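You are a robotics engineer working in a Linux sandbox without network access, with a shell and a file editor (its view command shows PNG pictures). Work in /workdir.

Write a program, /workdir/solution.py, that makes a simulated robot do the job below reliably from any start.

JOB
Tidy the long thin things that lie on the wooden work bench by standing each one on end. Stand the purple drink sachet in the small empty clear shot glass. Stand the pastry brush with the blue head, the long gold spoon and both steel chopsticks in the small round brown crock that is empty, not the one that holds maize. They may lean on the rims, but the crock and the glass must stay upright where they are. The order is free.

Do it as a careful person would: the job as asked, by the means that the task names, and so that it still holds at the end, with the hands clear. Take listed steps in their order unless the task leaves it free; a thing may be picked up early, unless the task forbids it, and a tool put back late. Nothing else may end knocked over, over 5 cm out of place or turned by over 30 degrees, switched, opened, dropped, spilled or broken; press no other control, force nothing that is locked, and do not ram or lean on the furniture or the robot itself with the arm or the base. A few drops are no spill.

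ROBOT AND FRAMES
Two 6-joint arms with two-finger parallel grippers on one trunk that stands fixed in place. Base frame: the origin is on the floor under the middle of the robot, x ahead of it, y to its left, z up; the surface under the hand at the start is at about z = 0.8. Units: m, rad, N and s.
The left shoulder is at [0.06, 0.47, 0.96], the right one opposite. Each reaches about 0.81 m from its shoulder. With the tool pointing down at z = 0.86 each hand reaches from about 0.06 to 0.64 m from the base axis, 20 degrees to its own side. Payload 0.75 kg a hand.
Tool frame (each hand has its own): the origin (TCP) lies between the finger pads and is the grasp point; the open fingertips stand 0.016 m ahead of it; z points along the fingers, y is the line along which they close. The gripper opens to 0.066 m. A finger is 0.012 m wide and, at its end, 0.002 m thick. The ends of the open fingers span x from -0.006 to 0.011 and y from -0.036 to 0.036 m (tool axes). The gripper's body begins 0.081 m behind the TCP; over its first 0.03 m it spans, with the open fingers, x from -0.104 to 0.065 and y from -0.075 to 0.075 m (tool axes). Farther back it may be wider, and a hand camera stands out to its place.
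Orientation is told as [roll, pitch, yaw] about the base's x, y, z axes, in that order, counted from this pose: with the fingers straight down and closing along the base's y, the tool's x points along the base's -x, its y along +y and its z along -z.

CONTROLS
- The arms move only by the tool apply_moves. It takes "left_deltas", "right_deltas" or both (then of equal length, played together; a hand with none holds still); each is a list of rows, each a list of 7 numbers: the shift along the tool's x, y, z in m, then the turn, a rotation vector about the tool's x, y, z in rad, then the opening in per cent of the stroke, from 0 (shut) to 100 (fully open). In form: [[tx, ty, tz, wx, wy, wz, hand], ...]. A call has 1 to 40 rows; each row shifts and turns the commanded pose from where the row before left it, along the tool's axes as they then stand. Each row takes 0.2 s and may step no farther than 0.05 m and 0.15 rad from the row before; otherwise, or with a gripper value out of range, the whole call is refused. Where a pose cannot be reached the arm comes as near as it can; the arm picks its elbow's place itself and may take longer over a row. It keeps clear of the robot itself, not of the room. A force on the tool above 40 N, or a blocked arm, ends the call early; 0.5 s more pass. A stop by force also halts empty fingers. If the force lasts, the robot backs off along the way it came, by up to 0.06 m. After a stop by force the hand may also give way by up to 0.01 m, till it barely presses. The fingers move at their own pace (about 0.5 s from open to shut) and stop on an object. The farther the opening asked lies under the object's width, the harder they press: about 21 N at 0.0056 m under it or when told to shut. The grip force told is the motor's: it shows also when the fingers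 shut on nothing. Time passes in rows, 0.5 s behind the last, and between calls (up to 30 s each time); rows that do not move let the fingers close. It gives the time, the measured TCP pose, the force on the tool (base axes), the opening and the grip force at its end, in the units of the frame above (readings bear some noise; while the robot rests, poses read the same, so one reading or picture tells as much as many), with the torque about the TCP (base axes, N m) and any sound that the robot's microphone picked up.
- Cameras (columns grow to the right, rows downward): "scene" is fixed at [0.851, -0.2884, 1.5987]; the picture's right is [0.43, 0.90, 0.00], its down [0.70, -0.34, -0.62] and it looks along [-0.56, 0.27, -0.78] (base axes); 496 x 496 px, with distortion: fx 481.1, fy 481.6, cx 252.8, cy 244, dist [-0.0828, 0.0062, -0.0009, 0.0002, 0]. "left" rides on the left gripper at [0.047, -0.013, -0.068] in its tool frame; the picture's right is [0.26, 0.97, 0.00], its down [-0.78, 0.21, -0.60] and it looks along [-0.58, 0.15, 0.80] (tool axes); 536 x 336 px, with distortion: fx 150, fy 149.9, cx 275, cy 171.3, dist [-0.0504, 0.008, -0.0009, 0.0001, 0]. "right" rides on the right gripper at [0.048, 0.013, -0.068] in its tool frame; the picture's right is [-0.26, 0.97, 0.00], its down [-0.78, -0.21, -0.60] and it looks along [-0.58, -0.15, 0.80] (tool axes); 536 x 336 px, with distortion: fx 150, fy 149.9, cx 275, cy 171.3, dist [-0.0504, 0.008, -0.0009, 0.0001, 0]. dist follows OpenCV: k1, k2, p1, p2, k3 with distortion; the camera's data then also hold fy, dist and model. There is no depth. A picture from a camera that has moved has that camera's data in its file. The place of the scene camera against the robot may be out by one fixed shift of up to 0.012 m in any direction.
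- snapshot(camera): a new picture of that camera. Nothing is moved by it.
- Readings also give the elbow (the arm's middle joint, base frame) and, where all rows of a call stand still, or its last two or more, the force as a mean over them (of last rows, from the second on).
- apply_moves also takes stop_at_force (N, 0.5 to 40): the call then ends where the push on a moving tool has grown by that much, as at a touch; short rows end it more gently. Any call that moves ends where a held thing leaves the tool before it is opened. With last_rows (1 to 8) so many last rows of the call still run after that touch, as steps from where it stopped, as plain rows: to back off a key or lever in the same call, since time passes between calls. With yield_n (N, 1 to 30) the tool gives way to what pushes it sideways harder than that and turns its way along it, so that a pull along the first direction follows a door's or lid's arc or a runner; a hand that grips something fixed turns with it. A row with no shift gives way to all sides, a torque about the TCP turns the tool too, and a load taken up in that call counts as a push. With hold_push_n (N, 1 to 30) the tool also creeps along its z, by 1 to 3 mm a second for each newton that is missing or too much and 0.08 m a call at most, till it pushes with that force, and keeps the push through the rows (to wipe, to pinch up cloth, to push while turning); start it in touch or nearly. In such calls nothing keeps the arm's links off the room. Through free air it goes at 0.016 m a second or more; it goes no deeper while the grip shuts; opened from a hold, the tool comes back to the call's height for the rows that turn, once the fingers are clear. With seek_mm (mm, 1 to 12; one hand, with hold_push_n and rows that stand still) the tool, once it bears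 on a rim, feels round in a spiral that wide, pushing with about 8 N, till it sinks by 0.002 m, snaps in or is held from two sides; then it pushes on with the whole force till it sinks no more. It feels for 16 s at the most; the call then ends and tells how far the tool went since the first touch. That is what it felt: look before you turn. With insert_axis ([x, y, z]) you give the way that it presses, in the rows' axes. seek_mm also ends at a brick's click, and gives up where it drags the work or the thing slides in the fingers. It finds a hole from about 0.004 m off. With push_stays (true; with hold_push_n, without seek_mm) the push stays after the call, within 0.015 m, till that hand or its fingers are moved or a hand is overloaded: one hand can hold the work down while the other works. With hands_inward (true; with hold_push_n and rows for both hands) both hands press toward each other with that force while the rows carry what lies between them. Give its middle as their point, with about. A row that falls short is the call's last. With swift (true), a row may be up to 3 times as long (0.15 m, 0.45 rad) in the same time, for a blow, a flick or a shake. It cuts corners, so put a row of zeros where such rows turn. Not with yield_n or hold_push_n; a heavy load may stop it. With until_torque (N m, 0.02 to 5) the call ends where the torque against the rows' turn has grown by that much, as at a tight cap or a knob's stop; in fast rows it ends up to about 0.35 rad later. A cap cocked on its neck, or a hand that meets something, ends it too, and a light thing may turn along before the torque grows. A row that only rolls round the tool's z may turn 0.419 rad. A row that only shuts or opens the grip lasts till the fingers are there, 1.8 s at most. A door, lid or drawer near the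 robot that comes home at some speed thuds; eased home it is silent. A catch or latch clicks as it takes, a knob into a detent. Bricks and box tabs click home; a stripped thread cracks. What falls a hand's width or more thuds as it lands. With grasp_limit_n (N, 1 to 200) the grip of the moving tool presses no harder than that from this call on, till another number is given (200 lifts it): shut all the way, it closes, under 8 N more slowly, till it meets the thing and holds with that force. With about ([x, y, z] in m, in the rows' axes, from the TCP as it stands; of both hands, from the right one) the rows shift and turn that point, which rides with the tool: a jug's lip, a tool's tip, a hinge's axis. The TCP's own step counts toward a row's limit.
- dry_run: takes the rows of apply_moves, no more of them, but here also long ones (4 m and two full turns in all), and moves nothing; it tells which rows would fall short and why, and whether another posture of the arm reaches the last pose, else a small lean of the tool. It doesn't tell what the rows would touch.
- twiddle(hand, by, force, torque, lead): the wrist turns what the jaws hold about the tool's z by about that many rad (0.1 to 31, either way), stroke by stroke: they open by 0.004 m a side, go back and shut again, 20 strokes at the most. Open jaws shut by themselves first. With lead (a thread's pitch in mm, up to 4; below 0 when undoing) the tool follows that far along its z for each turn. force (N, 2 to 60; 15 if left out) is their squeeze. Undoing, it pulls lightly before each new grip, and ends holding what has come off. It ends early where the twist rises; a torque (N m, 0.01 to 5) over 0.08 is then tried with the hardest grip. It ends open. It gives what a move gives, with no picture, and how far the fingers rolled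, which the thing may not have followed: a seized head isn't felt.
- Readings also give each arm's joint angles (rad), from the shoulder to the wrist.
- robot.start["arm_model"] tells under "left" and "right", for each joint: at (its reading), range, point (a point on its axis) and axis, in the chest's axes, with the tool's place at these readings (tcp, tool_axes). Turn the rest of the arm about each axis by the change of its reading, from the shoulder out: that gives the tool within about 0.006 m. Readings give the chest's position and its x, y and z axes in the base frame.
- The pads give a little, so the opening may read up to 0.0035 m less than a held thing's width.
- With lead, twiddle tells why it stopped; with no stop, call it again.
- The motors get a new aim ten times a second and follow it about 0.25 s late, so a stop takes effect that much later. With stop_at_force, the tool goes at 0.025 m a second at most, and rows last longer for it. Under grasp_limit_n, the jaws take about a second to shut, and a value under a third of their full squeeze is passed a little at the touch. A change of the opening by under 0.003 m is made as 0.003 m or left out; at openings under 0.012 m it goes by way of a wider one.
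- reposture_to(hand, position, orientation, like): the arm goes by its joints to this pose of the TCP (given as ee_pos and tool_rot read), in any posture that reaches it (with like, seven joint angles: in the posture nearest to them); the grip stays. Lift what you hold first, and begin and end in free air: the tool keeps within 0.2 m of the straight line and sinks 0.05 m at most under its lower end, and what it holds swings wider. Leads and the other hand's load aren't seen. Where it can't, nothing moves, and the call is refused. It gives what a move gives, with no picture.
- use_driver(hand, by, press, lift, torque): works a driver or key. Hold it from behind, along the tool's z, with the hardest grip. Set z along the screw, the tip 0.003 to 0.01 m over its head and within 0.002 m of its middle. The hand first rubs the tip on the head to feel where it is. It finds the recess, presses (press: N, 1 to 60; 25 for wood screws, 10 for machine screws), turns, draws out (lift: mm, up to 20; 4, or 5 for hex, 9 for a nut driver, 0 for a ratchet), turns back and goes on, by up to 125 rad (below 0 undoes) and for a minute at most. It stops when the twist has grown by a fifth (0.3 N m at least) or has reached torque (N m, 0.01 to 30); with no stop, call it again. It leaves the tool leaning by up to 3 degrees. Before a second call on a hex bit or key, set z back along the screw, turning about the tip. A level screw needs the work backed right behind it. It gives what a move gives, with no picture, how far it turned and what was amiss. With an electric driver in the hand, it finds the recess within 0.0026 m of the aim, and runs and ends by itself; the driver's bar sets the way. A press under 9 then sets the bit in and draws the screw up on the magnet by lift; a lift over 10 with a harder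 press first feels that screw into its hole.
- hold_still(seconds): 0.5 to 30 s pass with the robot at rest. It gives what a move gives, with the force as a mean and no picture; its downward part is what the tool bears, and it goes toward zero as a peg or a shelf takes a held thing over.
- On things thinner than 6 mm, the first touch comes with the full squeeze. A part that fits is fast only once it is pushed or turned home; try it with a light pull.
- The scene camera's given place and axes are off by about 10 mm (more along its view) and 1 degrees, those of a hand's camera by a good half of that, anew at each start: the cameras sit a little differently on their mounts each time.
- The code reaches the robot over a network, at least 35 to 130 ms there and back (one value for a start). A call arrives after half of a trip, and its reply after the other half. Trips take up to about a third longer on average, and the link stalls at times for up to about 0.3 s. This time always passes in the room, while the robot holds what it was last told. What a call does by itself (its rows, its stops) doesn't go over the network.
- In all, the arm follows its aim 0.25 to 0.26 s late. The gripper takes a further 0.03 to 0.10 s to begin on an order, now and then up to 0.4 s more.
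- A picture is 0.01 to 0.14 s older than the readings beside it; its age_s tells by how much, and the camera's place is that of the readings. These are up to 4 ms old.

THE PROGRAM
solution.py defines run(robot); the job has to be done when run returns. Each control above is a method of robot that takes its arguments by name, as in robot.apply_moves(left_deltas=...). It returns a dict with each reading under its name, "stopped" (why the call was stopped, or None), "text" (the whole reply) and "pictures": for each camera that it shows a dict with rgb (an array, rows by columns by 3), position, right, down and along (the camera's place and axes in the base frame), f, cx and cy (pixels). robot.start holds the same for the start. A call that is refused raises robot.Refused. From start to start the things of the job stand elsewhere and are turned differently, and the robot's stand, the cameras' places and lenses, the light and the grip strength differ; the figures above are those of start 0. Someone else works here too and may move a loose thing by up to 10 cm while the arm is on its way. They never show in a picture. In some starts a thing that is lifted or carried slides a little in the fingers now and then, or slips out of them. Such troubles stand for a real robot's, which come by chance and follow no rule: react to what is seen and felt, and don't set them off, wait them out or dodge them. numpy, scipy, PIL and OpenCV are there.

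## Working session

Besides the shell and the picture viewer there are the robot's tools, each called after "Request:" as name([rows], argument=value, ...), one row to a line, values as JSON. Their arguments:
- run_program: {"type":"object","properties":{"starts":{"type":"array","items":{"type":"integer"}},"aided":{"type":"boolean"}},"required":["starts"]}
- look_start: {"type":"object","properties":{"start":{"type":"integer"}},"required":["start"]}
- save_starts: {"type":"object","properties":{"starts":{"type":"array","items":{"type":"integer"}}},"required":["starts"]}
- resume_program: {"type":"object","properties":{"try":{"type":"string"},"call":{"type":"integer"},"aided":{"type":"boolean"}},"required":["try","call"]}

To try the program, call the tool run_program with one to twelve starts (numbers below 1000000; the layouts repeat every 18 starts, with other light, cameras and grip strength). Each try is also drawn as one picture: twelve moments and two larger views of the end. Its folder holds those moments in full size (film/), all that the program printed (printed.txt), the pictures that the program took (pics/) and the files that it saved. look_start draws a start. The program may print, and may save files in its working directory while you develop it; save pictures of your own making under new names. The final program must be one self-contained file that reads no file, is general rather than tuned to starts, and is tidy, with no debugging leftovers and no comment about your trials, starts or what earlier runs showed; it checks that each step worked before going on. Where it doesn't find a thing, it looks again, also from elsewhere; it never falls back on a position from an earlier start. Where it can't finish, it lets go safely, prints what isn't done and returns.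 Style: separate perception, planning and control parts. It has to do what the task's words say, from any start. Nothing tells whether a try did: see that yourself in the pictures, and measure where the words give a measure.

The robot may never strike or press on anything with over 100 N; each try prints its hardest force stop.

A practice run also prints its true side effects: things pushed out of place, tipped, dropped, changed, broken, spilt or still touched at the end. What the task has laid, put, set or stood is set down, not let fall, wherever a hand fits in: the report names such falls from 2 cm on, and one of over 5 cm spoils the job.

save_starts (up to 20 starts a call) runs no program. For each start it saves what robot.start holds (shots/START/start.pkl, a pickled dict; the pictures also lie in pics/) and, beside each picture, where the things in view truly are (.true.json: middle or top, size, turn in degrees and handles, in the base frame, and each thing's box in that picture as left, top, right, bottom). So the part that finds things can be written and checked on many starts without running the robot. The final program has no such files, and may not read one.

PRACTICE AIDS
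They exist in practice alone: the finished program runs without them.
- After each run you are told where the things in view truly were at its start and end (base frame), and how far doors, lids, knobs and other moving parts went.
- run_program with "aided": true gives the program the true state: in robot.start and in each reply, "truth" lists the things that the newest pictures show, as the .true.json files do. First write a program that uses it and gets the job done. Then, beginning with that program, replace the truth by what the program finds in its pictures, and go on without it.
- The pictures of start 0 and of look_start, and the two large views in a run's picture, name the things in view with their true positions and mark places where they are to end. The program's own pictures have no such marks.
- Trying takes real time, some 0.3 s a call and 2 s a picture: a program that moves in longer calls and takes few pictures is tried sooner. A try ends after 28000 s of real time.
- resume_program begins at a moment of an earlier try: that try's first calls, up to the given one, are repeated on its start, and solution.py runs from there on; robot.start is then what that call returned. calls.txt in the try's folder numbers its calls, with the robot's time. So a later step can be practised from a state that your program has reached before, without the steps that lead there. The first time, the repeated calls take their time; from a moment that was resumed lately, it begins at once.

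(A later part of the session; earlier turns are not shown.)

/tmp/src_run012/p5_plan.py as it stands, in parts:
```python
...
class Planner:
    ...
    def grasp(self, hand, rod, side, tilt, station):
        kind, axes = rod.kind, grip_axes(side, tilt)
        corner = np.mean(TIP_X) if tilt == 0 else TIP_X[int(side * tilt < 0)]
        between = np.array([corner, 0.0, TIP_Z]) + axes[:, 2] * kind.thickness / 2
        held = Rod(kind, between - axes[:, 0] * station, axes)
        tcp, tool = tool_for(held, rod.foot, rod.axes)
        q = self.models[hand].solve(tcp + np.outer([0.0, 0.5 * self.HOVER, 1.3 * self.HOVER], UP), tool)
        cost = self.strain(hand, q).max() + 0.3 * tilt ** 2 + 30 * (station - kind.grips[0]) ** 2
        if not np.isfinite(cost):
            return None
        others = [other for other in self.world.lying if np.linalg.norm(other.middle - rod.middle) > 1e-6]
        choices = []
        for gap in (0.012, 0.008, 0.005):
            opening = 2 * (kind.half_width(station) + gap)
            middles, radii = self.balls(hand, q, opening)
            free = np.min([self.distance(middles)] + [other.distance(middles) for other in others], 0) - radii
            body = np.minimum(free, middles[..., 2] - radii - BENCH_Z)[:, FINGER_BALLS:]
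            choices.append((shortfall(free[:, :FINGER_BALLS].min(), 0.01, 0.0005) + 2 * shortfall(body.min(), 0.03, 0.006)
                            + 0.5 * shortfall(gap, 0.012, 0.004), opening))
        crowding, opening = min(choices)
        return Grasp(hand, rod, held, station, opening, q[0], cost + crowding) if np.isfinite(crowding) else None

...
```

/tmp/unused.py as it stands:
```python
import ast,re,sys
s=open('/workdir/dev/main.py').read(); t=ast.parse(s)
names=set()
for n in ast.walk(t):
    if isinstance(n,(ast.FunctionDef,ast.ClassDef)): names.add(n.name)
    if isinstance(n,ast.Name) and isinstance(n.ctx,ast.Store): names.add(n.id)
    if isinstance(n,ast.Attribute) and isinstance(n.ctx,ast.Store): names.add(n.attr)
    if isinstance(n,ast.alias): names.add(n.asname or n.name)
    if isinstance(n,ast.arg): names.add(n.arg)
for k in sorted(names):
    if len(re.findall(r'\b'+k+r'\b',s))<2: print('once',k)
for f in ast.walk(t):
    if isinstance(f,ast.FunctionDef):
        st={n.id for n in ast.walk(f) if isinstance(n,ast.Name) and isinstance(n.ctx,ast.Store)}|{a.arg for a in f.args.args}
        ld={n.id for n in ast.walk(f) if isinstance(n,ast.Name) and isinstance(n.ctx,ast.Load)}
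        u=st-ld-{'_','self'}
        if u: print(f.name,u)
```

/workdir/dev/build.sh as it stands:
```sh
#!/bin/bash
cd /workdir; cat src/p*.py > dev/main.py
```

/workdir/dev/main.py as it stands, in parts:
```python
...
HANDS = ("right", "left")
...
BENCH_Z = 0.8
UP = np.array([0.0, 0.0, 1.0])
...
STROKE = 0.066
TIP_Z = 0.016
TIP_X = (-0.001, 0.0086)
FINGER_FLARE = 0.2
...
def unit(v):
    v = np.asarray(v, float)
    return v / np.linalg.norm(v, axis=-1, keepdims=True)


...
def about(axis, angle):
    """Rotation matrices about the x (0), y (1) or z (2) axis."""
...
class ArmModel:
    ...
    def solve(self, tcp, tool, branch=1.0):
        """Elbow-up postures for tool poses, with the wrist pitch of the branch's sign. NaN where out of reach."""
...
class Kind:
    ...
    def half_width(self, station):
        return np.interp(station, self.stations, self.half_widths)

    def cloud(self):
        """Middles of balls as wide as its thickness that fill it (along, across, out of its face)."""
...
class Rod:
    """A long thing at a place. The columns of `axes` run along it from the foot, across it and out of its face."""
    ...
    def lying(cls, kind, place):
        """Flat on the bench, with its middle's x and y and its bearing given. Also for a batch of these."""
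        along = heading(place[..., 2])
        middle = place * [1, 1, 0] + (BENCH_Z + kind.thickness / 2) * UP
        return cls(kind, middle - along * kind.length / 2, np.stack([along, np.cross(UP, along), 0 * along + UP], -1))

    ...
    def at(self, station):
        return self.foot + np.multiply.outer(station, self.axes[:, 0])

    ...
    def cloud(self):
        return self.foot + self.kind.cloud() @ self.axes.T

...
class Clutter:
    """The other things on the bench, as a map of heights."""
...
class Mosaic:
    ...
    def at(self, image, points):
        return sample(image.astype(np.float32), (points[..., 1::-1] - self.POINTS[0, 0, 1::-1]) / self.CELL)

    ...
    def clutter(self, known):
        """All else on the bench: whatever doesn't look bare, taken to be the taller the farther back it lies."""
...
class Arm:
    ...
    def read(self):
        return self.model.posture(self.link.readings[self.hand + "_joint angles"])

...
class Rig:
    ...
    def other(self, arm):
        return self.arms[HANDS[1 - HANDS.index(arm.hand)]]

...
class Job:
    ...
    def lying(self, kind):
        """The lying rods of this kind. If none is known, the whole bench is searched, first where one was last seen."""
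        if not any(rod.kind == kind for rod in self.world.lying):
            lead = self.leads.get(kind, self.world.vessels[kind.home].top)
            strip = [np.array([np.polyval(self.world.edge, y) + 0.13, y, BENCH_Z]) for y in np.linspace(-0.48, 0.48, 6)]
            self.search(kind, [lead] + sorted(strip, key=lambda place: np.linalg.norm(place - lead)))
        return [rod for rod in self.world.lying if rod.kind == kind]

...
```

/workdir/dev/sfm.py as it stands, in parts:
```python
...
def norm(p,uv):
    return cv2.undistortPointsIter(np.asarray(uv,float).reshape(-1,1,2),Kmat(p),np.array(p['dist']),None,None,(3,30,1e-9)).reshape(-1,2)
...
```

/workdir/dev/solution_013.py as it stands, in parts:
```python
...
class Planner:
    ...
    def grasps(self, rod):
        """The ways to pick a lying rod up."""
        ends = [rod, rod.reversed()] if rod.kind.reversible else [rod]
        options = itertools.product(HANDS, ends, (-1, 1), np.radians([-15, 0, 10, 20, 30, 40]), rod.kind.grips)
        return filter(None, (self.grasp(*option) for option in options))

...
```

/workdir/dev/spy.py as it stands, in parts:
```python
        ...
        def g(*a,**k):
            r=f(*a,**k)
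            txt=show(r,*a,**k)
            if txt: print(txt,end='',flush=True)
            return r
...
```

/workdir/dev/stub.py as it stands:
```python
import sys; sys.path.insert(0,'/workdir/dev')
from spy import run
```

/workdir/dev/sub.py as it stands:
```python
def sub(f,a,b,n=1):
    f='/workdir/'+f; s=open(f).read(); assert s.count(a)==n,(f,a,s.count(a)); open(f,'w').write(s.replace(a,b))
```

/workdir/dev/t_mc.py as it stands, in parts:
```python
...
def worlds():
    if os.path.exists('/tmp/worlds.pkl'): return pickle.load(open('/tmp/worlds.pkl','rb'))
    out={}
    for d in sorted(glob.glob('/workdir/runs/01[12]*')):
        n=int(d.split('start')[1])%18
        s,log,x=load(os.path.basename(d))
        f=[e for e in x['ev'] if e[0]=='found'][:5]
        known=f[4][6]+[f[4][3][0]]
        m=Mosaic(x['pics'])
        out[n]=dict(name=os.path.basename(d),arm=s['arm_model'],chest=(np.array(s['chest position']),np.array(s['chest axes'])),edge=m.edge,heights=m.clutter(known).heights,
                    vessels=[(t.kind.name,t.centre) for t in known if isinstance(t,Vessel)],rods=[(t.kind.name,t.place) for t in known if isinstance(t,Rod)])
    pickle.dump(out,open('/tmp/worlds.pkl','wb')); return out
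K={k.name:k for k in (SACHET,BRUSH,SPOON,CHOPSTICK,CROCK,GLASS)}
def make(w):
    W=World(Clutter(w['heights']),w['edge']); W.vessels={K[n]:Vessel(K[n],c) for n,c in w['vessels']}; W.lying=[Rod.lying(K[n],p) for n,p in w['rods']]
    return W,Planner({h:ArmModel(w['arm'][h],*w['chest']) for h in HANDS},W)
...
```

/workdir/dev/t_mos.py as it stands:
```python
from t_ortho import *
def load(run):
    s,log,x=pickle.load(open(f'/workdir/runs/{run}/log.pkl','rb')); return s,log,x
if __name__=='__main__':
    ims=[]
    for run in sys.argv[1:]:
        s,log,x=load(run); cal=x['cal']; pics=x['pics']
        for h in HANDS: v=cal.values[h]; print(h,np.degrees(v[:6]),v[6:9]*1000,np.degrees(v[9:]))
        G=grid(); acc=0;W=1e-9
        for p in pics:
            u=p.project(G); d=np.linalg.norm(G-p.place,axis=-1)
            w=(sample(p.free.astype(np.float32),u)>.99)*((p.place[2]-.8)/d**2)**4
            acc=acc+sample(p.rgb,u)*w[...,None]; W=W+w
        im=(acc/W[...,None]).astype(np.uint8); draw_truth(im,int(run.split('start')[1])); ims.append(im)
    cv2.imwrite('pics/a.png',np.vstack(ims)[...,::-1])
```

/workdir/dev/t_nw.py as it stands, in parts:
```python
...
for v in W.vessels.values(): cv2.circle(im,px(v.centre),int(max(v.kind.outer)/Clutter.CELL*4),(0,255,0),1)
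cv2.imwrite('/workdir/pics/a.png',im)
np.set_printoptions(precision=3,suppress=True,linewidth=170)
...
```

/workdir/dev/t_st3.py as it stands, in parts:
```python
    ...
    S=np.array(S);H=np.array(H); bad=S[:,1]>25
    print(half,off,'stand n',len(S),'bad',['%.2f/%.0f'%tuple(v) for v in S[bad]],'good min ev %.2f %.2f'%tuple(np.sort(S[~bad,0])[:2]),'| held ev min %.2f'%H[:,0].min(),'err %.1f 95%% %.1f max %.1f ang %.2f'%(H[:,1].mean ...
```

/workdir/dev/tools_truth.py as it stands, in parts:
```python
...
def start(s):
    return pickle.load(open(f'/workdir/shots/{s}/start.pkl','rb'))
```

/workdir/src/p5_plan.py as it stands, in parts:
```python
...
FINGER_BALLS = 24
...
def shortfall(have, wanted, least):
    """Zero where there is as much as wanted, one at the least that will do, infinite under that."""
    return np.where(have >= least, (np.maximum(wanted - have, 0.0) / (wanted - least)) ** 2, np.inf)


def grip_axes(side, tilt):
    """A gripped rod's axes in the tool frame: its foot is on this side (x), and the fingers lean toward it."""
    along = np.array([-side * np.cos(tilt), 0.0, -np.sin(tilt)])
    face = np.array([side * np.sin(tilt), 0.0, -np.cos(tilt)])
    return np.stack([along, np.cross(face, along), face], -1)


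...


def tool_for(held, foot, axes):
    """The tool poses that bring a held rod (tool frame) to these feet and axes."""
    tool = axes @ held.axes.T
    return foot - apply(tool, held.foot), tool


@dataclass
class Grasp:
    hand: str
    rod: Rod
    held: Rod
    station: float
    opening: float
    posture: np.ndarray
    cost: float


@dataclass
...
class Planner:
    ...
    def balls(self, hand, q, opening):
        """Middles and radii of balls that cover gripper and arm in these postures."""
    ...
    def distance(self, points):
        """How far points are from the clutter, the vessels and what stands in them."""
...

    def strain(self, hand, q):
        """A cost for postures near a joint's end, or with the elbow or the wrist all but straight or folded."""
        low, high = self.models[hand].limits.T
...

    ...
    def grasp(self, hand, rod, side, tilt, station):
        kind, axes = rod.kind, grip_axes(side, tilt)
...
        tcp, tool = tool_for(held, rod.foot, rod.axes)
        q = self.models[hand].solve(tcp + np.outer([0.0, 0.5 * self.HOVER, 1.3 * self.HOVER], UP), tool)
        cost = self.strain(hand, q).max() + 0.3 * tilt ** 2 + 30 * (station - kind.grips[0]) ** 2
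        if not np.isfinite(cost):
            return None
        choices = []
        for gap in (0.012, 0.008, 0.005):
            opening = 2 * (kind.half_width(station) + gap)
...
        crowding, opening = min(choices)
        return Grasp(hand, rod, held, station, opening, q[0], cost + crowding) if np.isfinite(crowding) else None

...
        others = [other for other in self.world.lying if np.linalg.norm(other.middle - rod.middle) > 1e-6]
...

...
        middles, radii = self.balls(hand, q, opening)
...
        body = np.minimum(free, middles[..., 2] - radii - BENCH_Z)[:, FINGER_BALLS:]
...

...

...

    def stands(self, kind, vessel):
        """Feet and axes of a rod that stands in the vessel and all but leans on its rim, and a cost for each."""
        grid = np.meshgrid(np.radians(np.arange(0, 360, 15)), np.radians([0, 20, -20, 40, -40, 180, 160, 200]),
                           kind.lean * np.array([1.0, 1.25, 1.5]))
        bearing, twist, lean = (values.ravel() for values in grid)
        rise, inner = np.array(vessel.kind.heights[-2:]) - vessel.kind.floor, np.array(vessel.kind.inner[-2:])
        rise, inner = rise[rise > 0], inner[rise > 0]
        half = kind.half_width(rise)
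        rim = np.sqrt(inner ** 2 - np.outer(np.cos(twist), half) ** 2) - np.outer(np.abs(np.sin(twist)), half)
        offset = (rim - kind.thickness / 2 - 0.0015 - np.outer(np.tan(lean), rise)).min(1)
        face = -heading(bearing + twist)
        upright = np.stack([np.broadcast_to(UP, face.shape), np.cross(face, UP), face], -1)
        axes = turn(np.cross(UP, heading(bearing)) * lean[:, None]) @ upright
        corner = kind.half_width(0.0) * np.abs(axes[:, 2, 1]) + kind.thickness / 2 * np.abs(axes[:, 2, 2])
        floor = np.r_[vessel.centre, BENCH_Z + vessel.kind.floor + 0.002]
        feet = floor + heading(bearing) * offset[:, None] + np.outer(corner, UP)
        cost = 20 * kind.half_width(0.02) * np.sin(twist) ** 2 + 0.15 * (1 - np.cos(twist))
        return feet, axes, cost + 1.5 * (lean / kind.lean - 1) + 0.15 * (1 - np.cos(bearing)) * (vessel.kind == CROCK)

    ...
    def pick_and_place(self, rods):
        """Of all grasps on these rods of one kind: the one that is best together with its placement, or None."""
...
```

```bash
cd /workdir; cat > /tmp/e.py <<'E'
import sys; sys.path.insert(0,'/workdir/dev')
from sub import sub
f='src/p5_plan.py'
sub(f,'''def tool_for(held, foot, axes):''','''def lowest_tip(side, tilt):
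    """The point (tool frame) between the fingertips that meets the bench when they lean toward this side."""
    return np.array([np.mean(TIP_X) if tilt == 0 else TIP_X[int(side * tilt < 0)], 0.0, TIP_Z])


def tool_for(held, foot, axes):''')
sub(f,'''@dataclass
class Placement:''','''@dataclass
class Rake:
    hand: str
    tcp: np.ndarray
    tool: np.ndarray
    pull: np.ndarray
    cost: float


@dataclass
class Placement:''')
sub(f,'''        corner = np.mean(TIP_X) if tilt == 0 else TIP_X[int(side * tilt < 0)]
        between = np.array([corner, 0.0, TIP_Z]) + axes[:, 2] * kind.thickness / 2
        held = Rod(kind, between - axes[:, 0] * station, axes)
''','''        held = Rod(kind, lowest_tip(side, tilt) + axes @ [-station, 0.0, kind.thickness / 2], axes)
''')
sub(f,'''        others = [other for other in self.world.lying if np.linalg.norm(other.middle - rod.middle) > 1e-6]
        choices = []
        for gap in (0.012, 0.008, 0.005):
            opening = 2 * (kind.half_width(station) + gap)
            middles, radii = self.balls(hand, q, opening)
            free = np.min([self.distance(middles)] + [other.distance(middles) for other in others], 0) - radii
            body = np.minimum(free, middles[..., 2] - radii - BENCH_Z)[:, FINGER_BALLS:]
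            crowding = shortfall(free[:, :FINGER_BALLS].min(), 0.01, 0.0005) + 2 * shortfall(body.min(), 0.03, 0.006)
            choices.append((crowding + 0.5 * shortfall(gap, 0.012, 0.004), opening))
        crowding, opening = min(choices)
        return Grasp(hand, rod, held, station, opening, q[0], cost + crowding) if np.isfinite(crowding) else None
''','''        choices = []
        for gap in (0.012, 0.008, 0.005):
            opening = 2 * (kind.half_width(station) + gap)
            choices.append((self.crowding(hand, q, opening, rod) + 0.5 * shortfall(gap, 0.012, 0.004), opening))
        crowding, opening = min(choices)
        return Grasp(hand, rod, held, station, opening, q[0], cost + crowding) if np.isfinite(crowding) else None

    def distance_but_for(self, rod, points):
        """How far points are from everything on the bench, but for this lying rod."""
        others = [other for other in self.world.lying if np.linalg.norm(other.middle - rod.middle) > 1e-6]
        return np.min([self.distance(points)] + [other.distance(points) for other in others], 0)

    def crowding(self, hand, q, opening, rod):
        """A cost for how near a hand that works at this lying rod comes to the other things, in these postures."""
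        middles, radii = self.balls(hand, q, opening)
        free = self.distance_but_for(rod, middles) - radii
        body = np.minimum(free, middles[..., 2] - radii - BENCH_Z)[:, FINGER_BALLS:]
        return shortfall(free[:, :FINGER_BALLS].min(), 0.01, 0.0005) + 2 * shortfall(body.min(), 0.03, 0.006)

    def rakes(self, rod, pull):
        """The ways to draw a lying rod sideways over the bench, with the open fingertips set down behind it."""
        kind, way = rod.kind, unit(pull)
        stations = kind.length / 2 + np.array([0.0, -0.02, 0.02])
        for hand, side, tilt, station in itertools.product(HANDS, (-1, 1), np.radians([0, 12, 24, 36]), stations):
            tool = np.stack([way, np.cross(UP, way), UP], -1) @ grip_axes(side, tilt).T
            behind = kind.half_width(station - STROKE / 2) + kind.thickness * np.tan(tilt + FINGER_FLARE) + 0.005
            tcp = rod.at(station) - kind.thickness / 2 * UP - behind * way - tool @ lowest_tip(side, tilt)
            places = tcp + np.linspace(0 * pull, pull, 3)[:, None] + np.outer([0.0, 0.5, 1.0], self.HOVER * UP)
            q = self.models[hand].solve(places.reshape(-1, 3), tool)
            cost = self.strain(hand, q).max() + tilt ** 2 + 10 * abs(station - stations[0])
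            if np.isfinite(cost):
                yield Rake(hand, tcp, tool, pull, cost + self.crowding(hand, q, STROKE, rod))

    def rake(self, rod):
        """The best way to draw a rod that can't be taken where it lies to where it can, or None."""
        plans, here = [], self.distance_but_for(rod, rod.cloud())
        for pull in np.outer([0.04, -0.04, 0.06, -0.06, 0.085, -0.085], rod.axes[:, 1]):
            swept = rod.cloud() + np.linspace(0.2 * pull, pull, 5)[:, None]
            on_bench = swept[..., 0] - np.polyval(self.world.edge, swept[..., 1]) > -0.03
            if on_bench.all() and (self.distance_but_for(rod, swept) >= np.minimum(here, 0.01)).all():
                rake = min(self.rakes(rod, pull), key=lambda rake: rake.cost, default=None)
                if rake and np.isfinite(rake.cost) and (plan := self.pick_and_place([replace(rod, foot=rod.foot + pull)])):
                    plans.append(replace(rake, cost=rake.cost + plan[0].cost + plan[1].cost + 5 * np.linalg.norm(pull)))
        return min(plans, key=lambda rake: rake.cost, default=None)
''')
E
python /tmp/e.py; sh dev/build.sh; cd dev; cat > t_mc3.py <<'E'
from t_mc import *
ws=worlds(); bad=pickle.load(open('/tmp/bad.pkl','rb'))+[(5,'drink sachet',np.array([.593,-.087,1.38]))]
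ok=0
for n,name,place in bad:
    W,P=make(ws[n]); r=Rod.lying(K[name],place); W.lying=[]; t0=time.time()
    k=P.rake(r); ok+=bool(k)
    print(n,name[-6:],place,k and (k.hand[0],k.pull[:2],'tilt %.0f'%np.degrees(np.arccos(-k.tool[2,2])),'%.2f'%k.cost),'%.1fs'%(time.time()-t0),flush=True)
print(ok,len(bad))
E
python t_mc3.py
```

```text
0 sachet [ 0.561 -0.141  0.049] None 0.0s
0 sachet [ 0.507 -0.144  0.061] None 0.0s
0 sachet [ 0.545 -0.144  0.07 ] None 0.0s
0 sachet [ 0.483 -0.145  0.08 ] None 0.0s
0 sachet [ 0.509 -0.142  0.034] None 0.0s
0 sachet [ 0.5   -0.147  0.028] None 0.0s
0 sachet [ 0.552 -0.153  0.059] None 0.0s
0 sachet [ 0.499 -0.16   0.176] None 0.0s
0 sachet [ 0.564 -0.141 -0.004] None 0.0s
1 sachet [ 0.468 -0.128  0.336] None 0.0s
1 sachet [ 0.527 -0.146  0.293] None 0.0s
1 sachet [ 0.51  -0.139  0.318] None 0.0s
1 sachet [ 0.508 -0.13   0.3  ] None 0.0s
1 sachet [ 0.54  -0.146  0.308] None 0.0s
1 sachet [ 0.486 -0.132  0.293] None 0.0s
1 sachet [ 0.512 -0.139  0.293] None 0.0s
3 sachet [ 0.534 -0.2    2.519] ('r', array([-0.035, -0.049]), 'tilt 0', '3.18') 0.2s
8 sachet [ 0.551 -0.071  2.954] ('r', array([-0.011, -0.059]), 'tilt 24', '1.81') 0.4s
8 sachet [ 0.498 -0.066  3.061] ('r', array([-0.005, -0.06 ]), 'tilt 24', '1.37') 0.5s
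8 sachet [ 0.491 -0.059  2.991] ('r', array([-0.013, -0.084]), 'tilt 36', '1.67') 0.6s
8 sachet [ 0.521 -0.066  3.057] ('r', array([-0.005, -0.06 ]), 'tilt 24', '1.45') 0.5s
8 sachet [ 0.492 -0.049  3.027] None 0.0s
12  brush [ 0.513 -0.402  0.882] ('r', array([-0.066,  0.054]), 'tilt 36', '3.46') 0.3s
12  brush [ 0.528 -0.338  0.924] None 0.0s
12  brush [ 0.509 -0.377  0.89 ] ('r', array([-0.066,  0.054]), 'tilt 24', '3.00') 0.3s
12  brush [ 0.521 -0.349  0.875] None 0.1s
12  brush [ 0.508 -0.423  0.926] ('r', array([-0.068,  0.051]), 'tilt 36', '2.24') 0.3s
12  brush [ 0.51  -0.333  0.926] ('r', array([-0.068,  0.051]), 'tilt 36', '2.19') 0.3s
12  brush [ 0.52  -0.391  0.893] None 0.1s
12  brush [ 0.518 -0.328  0.842] None 0.1s
14 sachet [ 0.536 -0.17   2.167] ('r', array([-0.07 , -0.048]), 'tilt 12', '3.94') 0.5s
15  brush [ 0.473 -0.48  -2.326] ('r', array([-0.062,  0.058]), 'tilt 36', '2.37') 0.3s
15  brush [ 0.487 -0.473 -2.4  ] ('r', array([-0.057,  0.063]), 'tilt 36', '1.62') 0.3s
15  brush [ 0.491 -0.471 -2.385] ('r', array([-0.058,  0.062]), 'tilt 24', '1.60') 0.2s
15  brush [ 0.441 -0.486 -2.419] ('r', array([-0.056,  0.064]), 'tilt 36', '1.66') 0.3s
15  spoon [ 0.534  0.38  -1.592] ('l', array([-0.06 ,  0.001]), 'tilt 12', '1.06') 0.7s
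17 sachet [ 0.556 -0.142  0.002] None 0.0sTraceback (most recent call last):
  File "/workdir/dev/t_mc3.py", line 5, in <module>
    W,P=make(ws[n]); r=Rod.lying(K[name],place); W.lying=[]; t0=time.time()
             ~~^^^
KeyError: 5
```

```bash
cd /workdir/dev; rm /tmp/worlds.pkl; sed -i "s#glob.glob('/workdir/runs/01\[12\]\*')#glob.glob('/workdir/runs/01[124]*')#" t_mc.py; cat > t_mcd.py <<'E'
from t_mc import *
ws=worlds(); bad=pickle.load(open('/tmp/bad.pkl','rb'))+[(5,'drink sachet',np.array([.593,-.087,1.38]))]
ims=[]
for n in (0,1,8,12,17,5):
    W,P=make(ws[n]); Z=3
    im=((W.clutter.heights-0.8).clip(0,.2)/.2*255).astype(np.uint8); im=cv2.cvtColor(cv2.resize(im,None,fx=Z,fy=Z,interpolation=0),cv2.COLOR_GRAY2BGR)
    px=lambda p:(int((p[1]-Clutter.Y[0])/Clutter.CELL*Z),int((p[0]-Clutter.X[0])/Clutter.CELL*Z))
    for r in W.lying: cv2.line(im,px(r.foot),px(r.at(r.kind.length)),(255,128,0),2)
    for m,name,p in bad:
        if m==n: r=Rod.lying(K[name],p); cv2.line(im,px(r.foot),px(r.at(r.kind.length)),(0,0,255),1)
    for v in W.vessels.values(): cv2.circle(im,px(v.centre),int(max(v.kind.outer)/Clutter.CELL*Z),(0,255,0),1)
    cv2.putText(im,str(n),(5,15),0,.5,(255,255,255)); ims.append(im[:250,:500])
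cv2.imwrite('/workdir/pics/a.png',np.vstack([np.hstack(ims[i:i+2]) for i in(0,2,4)]))
E
rm -f ../pics/a.png; python t_mcd.py
```

```text
(no output)
```

View /workdir/pics/a.png

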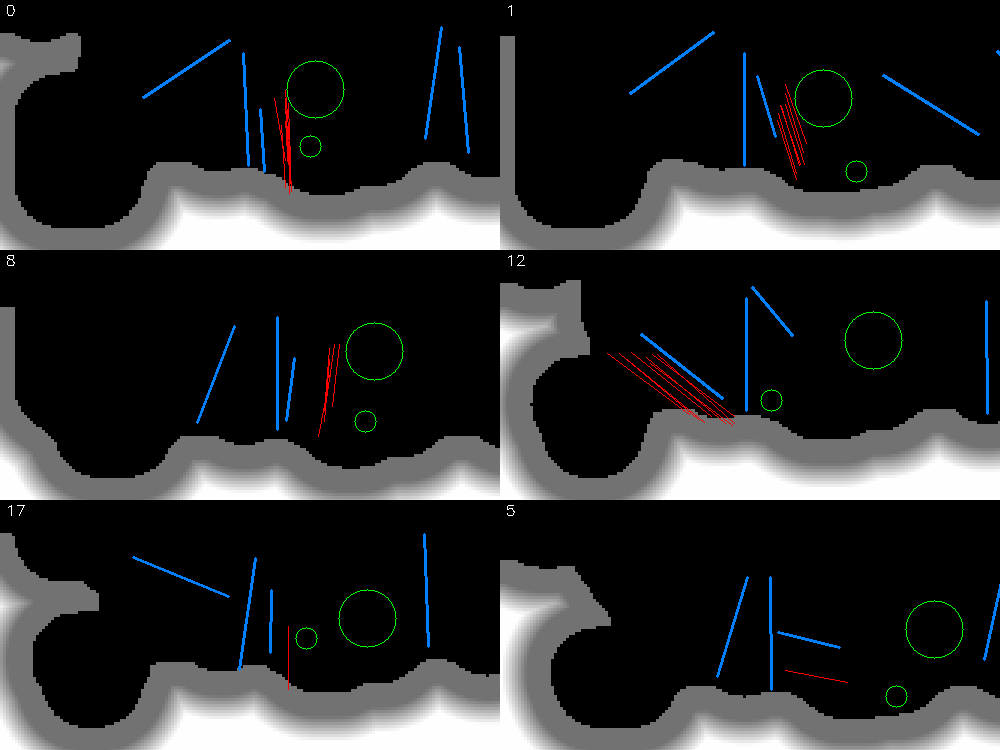

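```bash
cd /workdir; cat > /tmp/e.py <<'E'
import sys; sys.path.insert(0,'/workdir/dev')
from sub import sub
f='src/p5_plan.py'
s=open('/workdir/'+f).read()
a=s.index('    def rakes(self'); b=s.index('    def stands(self')
s=s[:a]+'''    def rakes(self, rod, pull):
        """The ways to draw a lying rod over the bench by this much, with the fingertips set down behind it."""
        kind, way = rod.kind, rod.axes[:, 1] * np.sign(pull @ rod.axes[:, 1])
        options = itertools.product(HANDS, (-1, 1), np.radians([0, 12, 24, 36]), (0, -0.015, 0.015), (STROKE, 0.03))
        for hand, side, tilt, shift, opening in options:
            tool = np.stack([way, np.cross(UP, way), UP], -1) @ grip_axes(side, tilt).T
            station = kind.length / 2 + shift
            behind = kind.half_width(station - opening / 2) + kind.thickness * np.tan(tilt + FINGER_FLARE) + 0.004
            tcp = rod.at(station) - kind.thickness / 2 * UP - behind * way - tool @ lowest_tip(side, tilt)
            places = tcp + np.linspace(0 * pull, pull, 3)[:, None] + np.outer([0.0, 0.5, 1.0], self.HOVER * UP)
            q = self.models[hand].solve(places.reshape(-1, 3), tool)
            cost = self.strain(hand, q).max() + tilt ** 2 + 2 * (abs(shift) + 0.005) / opening
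            if np.isfinite(cost):
                yield Rake(hand, tcp, tool, opening, pull, cost + self.crowding(hand, q, opening, rod))

    def rake(self, rod):
        """The best way to draw a rod that can't be taken where it lies to a place where it can, or None."""
        plans, here = [], self.distance_but_for(rod, rod.cloud())
        for length, slant in itertools.product((0.035, -0.035, 0.06, -0.06, 0.085, -0.085), (0.0, 0.4, -0.4)):
            pull = length * rod.axes @ [np.sin(slant), np.cos(slant), 0.0]
            swept = rod.cloud() + np.linspace(0.2 * pull, pull, 5)[:, None]
            on_bench = swept[..., 0] > np.polyval(self.world.edge, swept[..., 1]) - 0.03
            if not on_bench.all() or (self.distance_but_for(rod, swept) < np.minimum(here, 0.006)).any():
                continue
            rake = min(self.rakes(rod, pull), key=lambda rake: rake.cost, default=None)
            plan = rake and np.isfinite(rake.cost) and self.pick_and_place([replace(rod, foot=rod.foot + pull)])
            if plan:
                plans.append(replace(rake, cost=rake.cost + plan[0].cost + plan[1].cost + 5 * abs(length) + abs(slant)))
        return min(plans, key=lambda rake: rake.cost, default=None)

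'''+s[b:]
s=s.replace('''    tool: np.ndarray
    pull: np.ndarray
''','''    tool: np.ndarray
    opening: float
    pull: np.ndarray
''')
open('/workdir/'+f,'w').write(s)
E
python /tmp/e.py; sh dev/build.sh; cd dev; sed -i "s/k.hand\[0\],k.pull\[:2\]/k.hand[0],k.opening,k.pull[:2]/" t_mc3.py; python t_mc3.py
```

```text
0 sachet [ 0.561 -0.141  0.049] None 0.0s
0 sachet [ 0.507 -0.144  0.061] ('r', 0.03, array([-0.028, -0.08 ]), 'tilt 36', '5.83') 0.4s
0 sachet [ 0.545 -0.144  0.07 ] None 0.0s
0 sachet [ 0.483 -0.145  0.08 ] None 0.2s
0 sachet [ 0.509 -0.142  0.034] None 0.1s
0 sachet [ 0.5   -0.147  0.028] ('r', 0.03, array([-0.031, -0.079]), 'tilt 24', '4.67') 0.4s
0 sachet [ 0.552 -0.153  0.059] None 0.0s
0 sachet [ 0.499 -0.16   0.176] ('r', 0.03, array([-0.019, -0.083]), 'tilt 12', '3.59') 0.7s
0 sachet [ 0.564 -0.141 -0.004] None 0.0s
1 sachet [ 0.468 -0.128  0.336] None 0.2s
1 sachet [ 0.527 -0.146  0.293] None 0.1s
1 sachet [ 0.51  -0.139  0.318] None 0.2s
1 sachet [ 0.508 -0.13   0.3  ] None 0.2s
1 sachet [ 0.54  -0.146  0.308] None 0.1s
1 sachet [ 0.486 -0.132  0.293] None 0.2s
1 sachet [ 0.512 -0.139  0.293] None 0.2s
3 sachet [ 0.534 -0.2    2.519] None 0.1s
8 sachet [ 0.551 -0.071  2.954] ('r', 0.066, array([-0.011, -0.059]), 'tilt 24', '2.68') 0.9s
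8 sachet [ 0.498 -0.066  3.061] ('r', 0.066, array([-0.005, -0.06 ]), 'tilt 24', '1.48') 1.7s
8 sachet [ 0.491 -0.059  2.991] ('r', 0.03, array([-0.013, -0.084]), 'tilt 36', '1.84') 1.7s
8 sachet [ 0.521 -0.066  3.057] ('r', 0.066, array([-0.005, -0.06 ]), 'tilt 24', '1.59') 1.6s
8 sachet [ 0.492 -0.049  3.027] ('r', 0.03, array([-0.01 , -0.084]), 'tilt 36', '2.77') 1.4s
12  brush [ 0.513 -0.402  0.882] ('r', 0.03, array([-0.066,  0.054]), 'tilt 36', '3.64') 0.9s
12  brush [ 0.528 -0.338  0.924] None 0.2s
12  brush [ 0.509 -0.377  0.89 ] ('r', 0.03, array([-0.066,  0.054]), 'tilt 36', '2.30') 1.0s
12  brush [ 0.521 -0.349  0.875] ('r', 0.03, array([-0.065,  0.054]), 'tilt 36', '3.38') 0.8s
12  brush [ 0.508 -0.423  0.926] ('r', 0.03, array([-0.068,  0.051]), 'tilt 36', '2.55') 1.0s
12  brush [ 0.51  -0.333  0.926] ('r', 0.03, array([-0.068,  0.051]), 'tilt 36', '1.96') 0.9s
12  brush [ 0.52  -0.391  0.893] ('r', 0.03, array([-0.066,  0.053]), 'tilt 36', '4.46') 0.8s
12  brush [ 0.518 -0.328  0.842] ('r', 0.03, array([-0.063,  0.057]), 'tilt 36', '3.06') 0.7s
14 sachet [ 0.536 -0.17   2.167] ('r', 0.066, array([-0.07 , -0.048]), 'tilt 12', '3.45') 1.0s
15  brush [ 0.473 -0.48  -2.326] ('r', 0.066, array([-0.034,  0.078]), 'tilt 36', '2.45') 1.1s
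15  brush [ 0.487 -0.473 -2.4  ] ('r', 0.03, array([-0.057,  0.063]), 'tilt 36', '1.65') 0.6s
15  brush [ 0.491 -0.471 -2.385] ('r', 0.066, array([-0.058,  0.062]), 'tilt 24', '1.75') 0.8s
15  brush [ 0.441 -0.486 -2.419] ('r', 0.03, array([-0.056,  0.064]), 'tilt 36', '1.61') 1.1s
15  spoon [ 0.534  0.38  -1.592] ('l', 0.066, array([-0.06 ,  0.001]), 'tilt 12', '1.21') 2.3s
17 sachet [ 0.556 -0.142  0.002] None 0.0s
5 sachet [ 0.593 -0.087  1.38 ] ('r', 0.066, array([-0.059,  0.011]), 'tilt 36', '3.09') 0.9s
22 38
```

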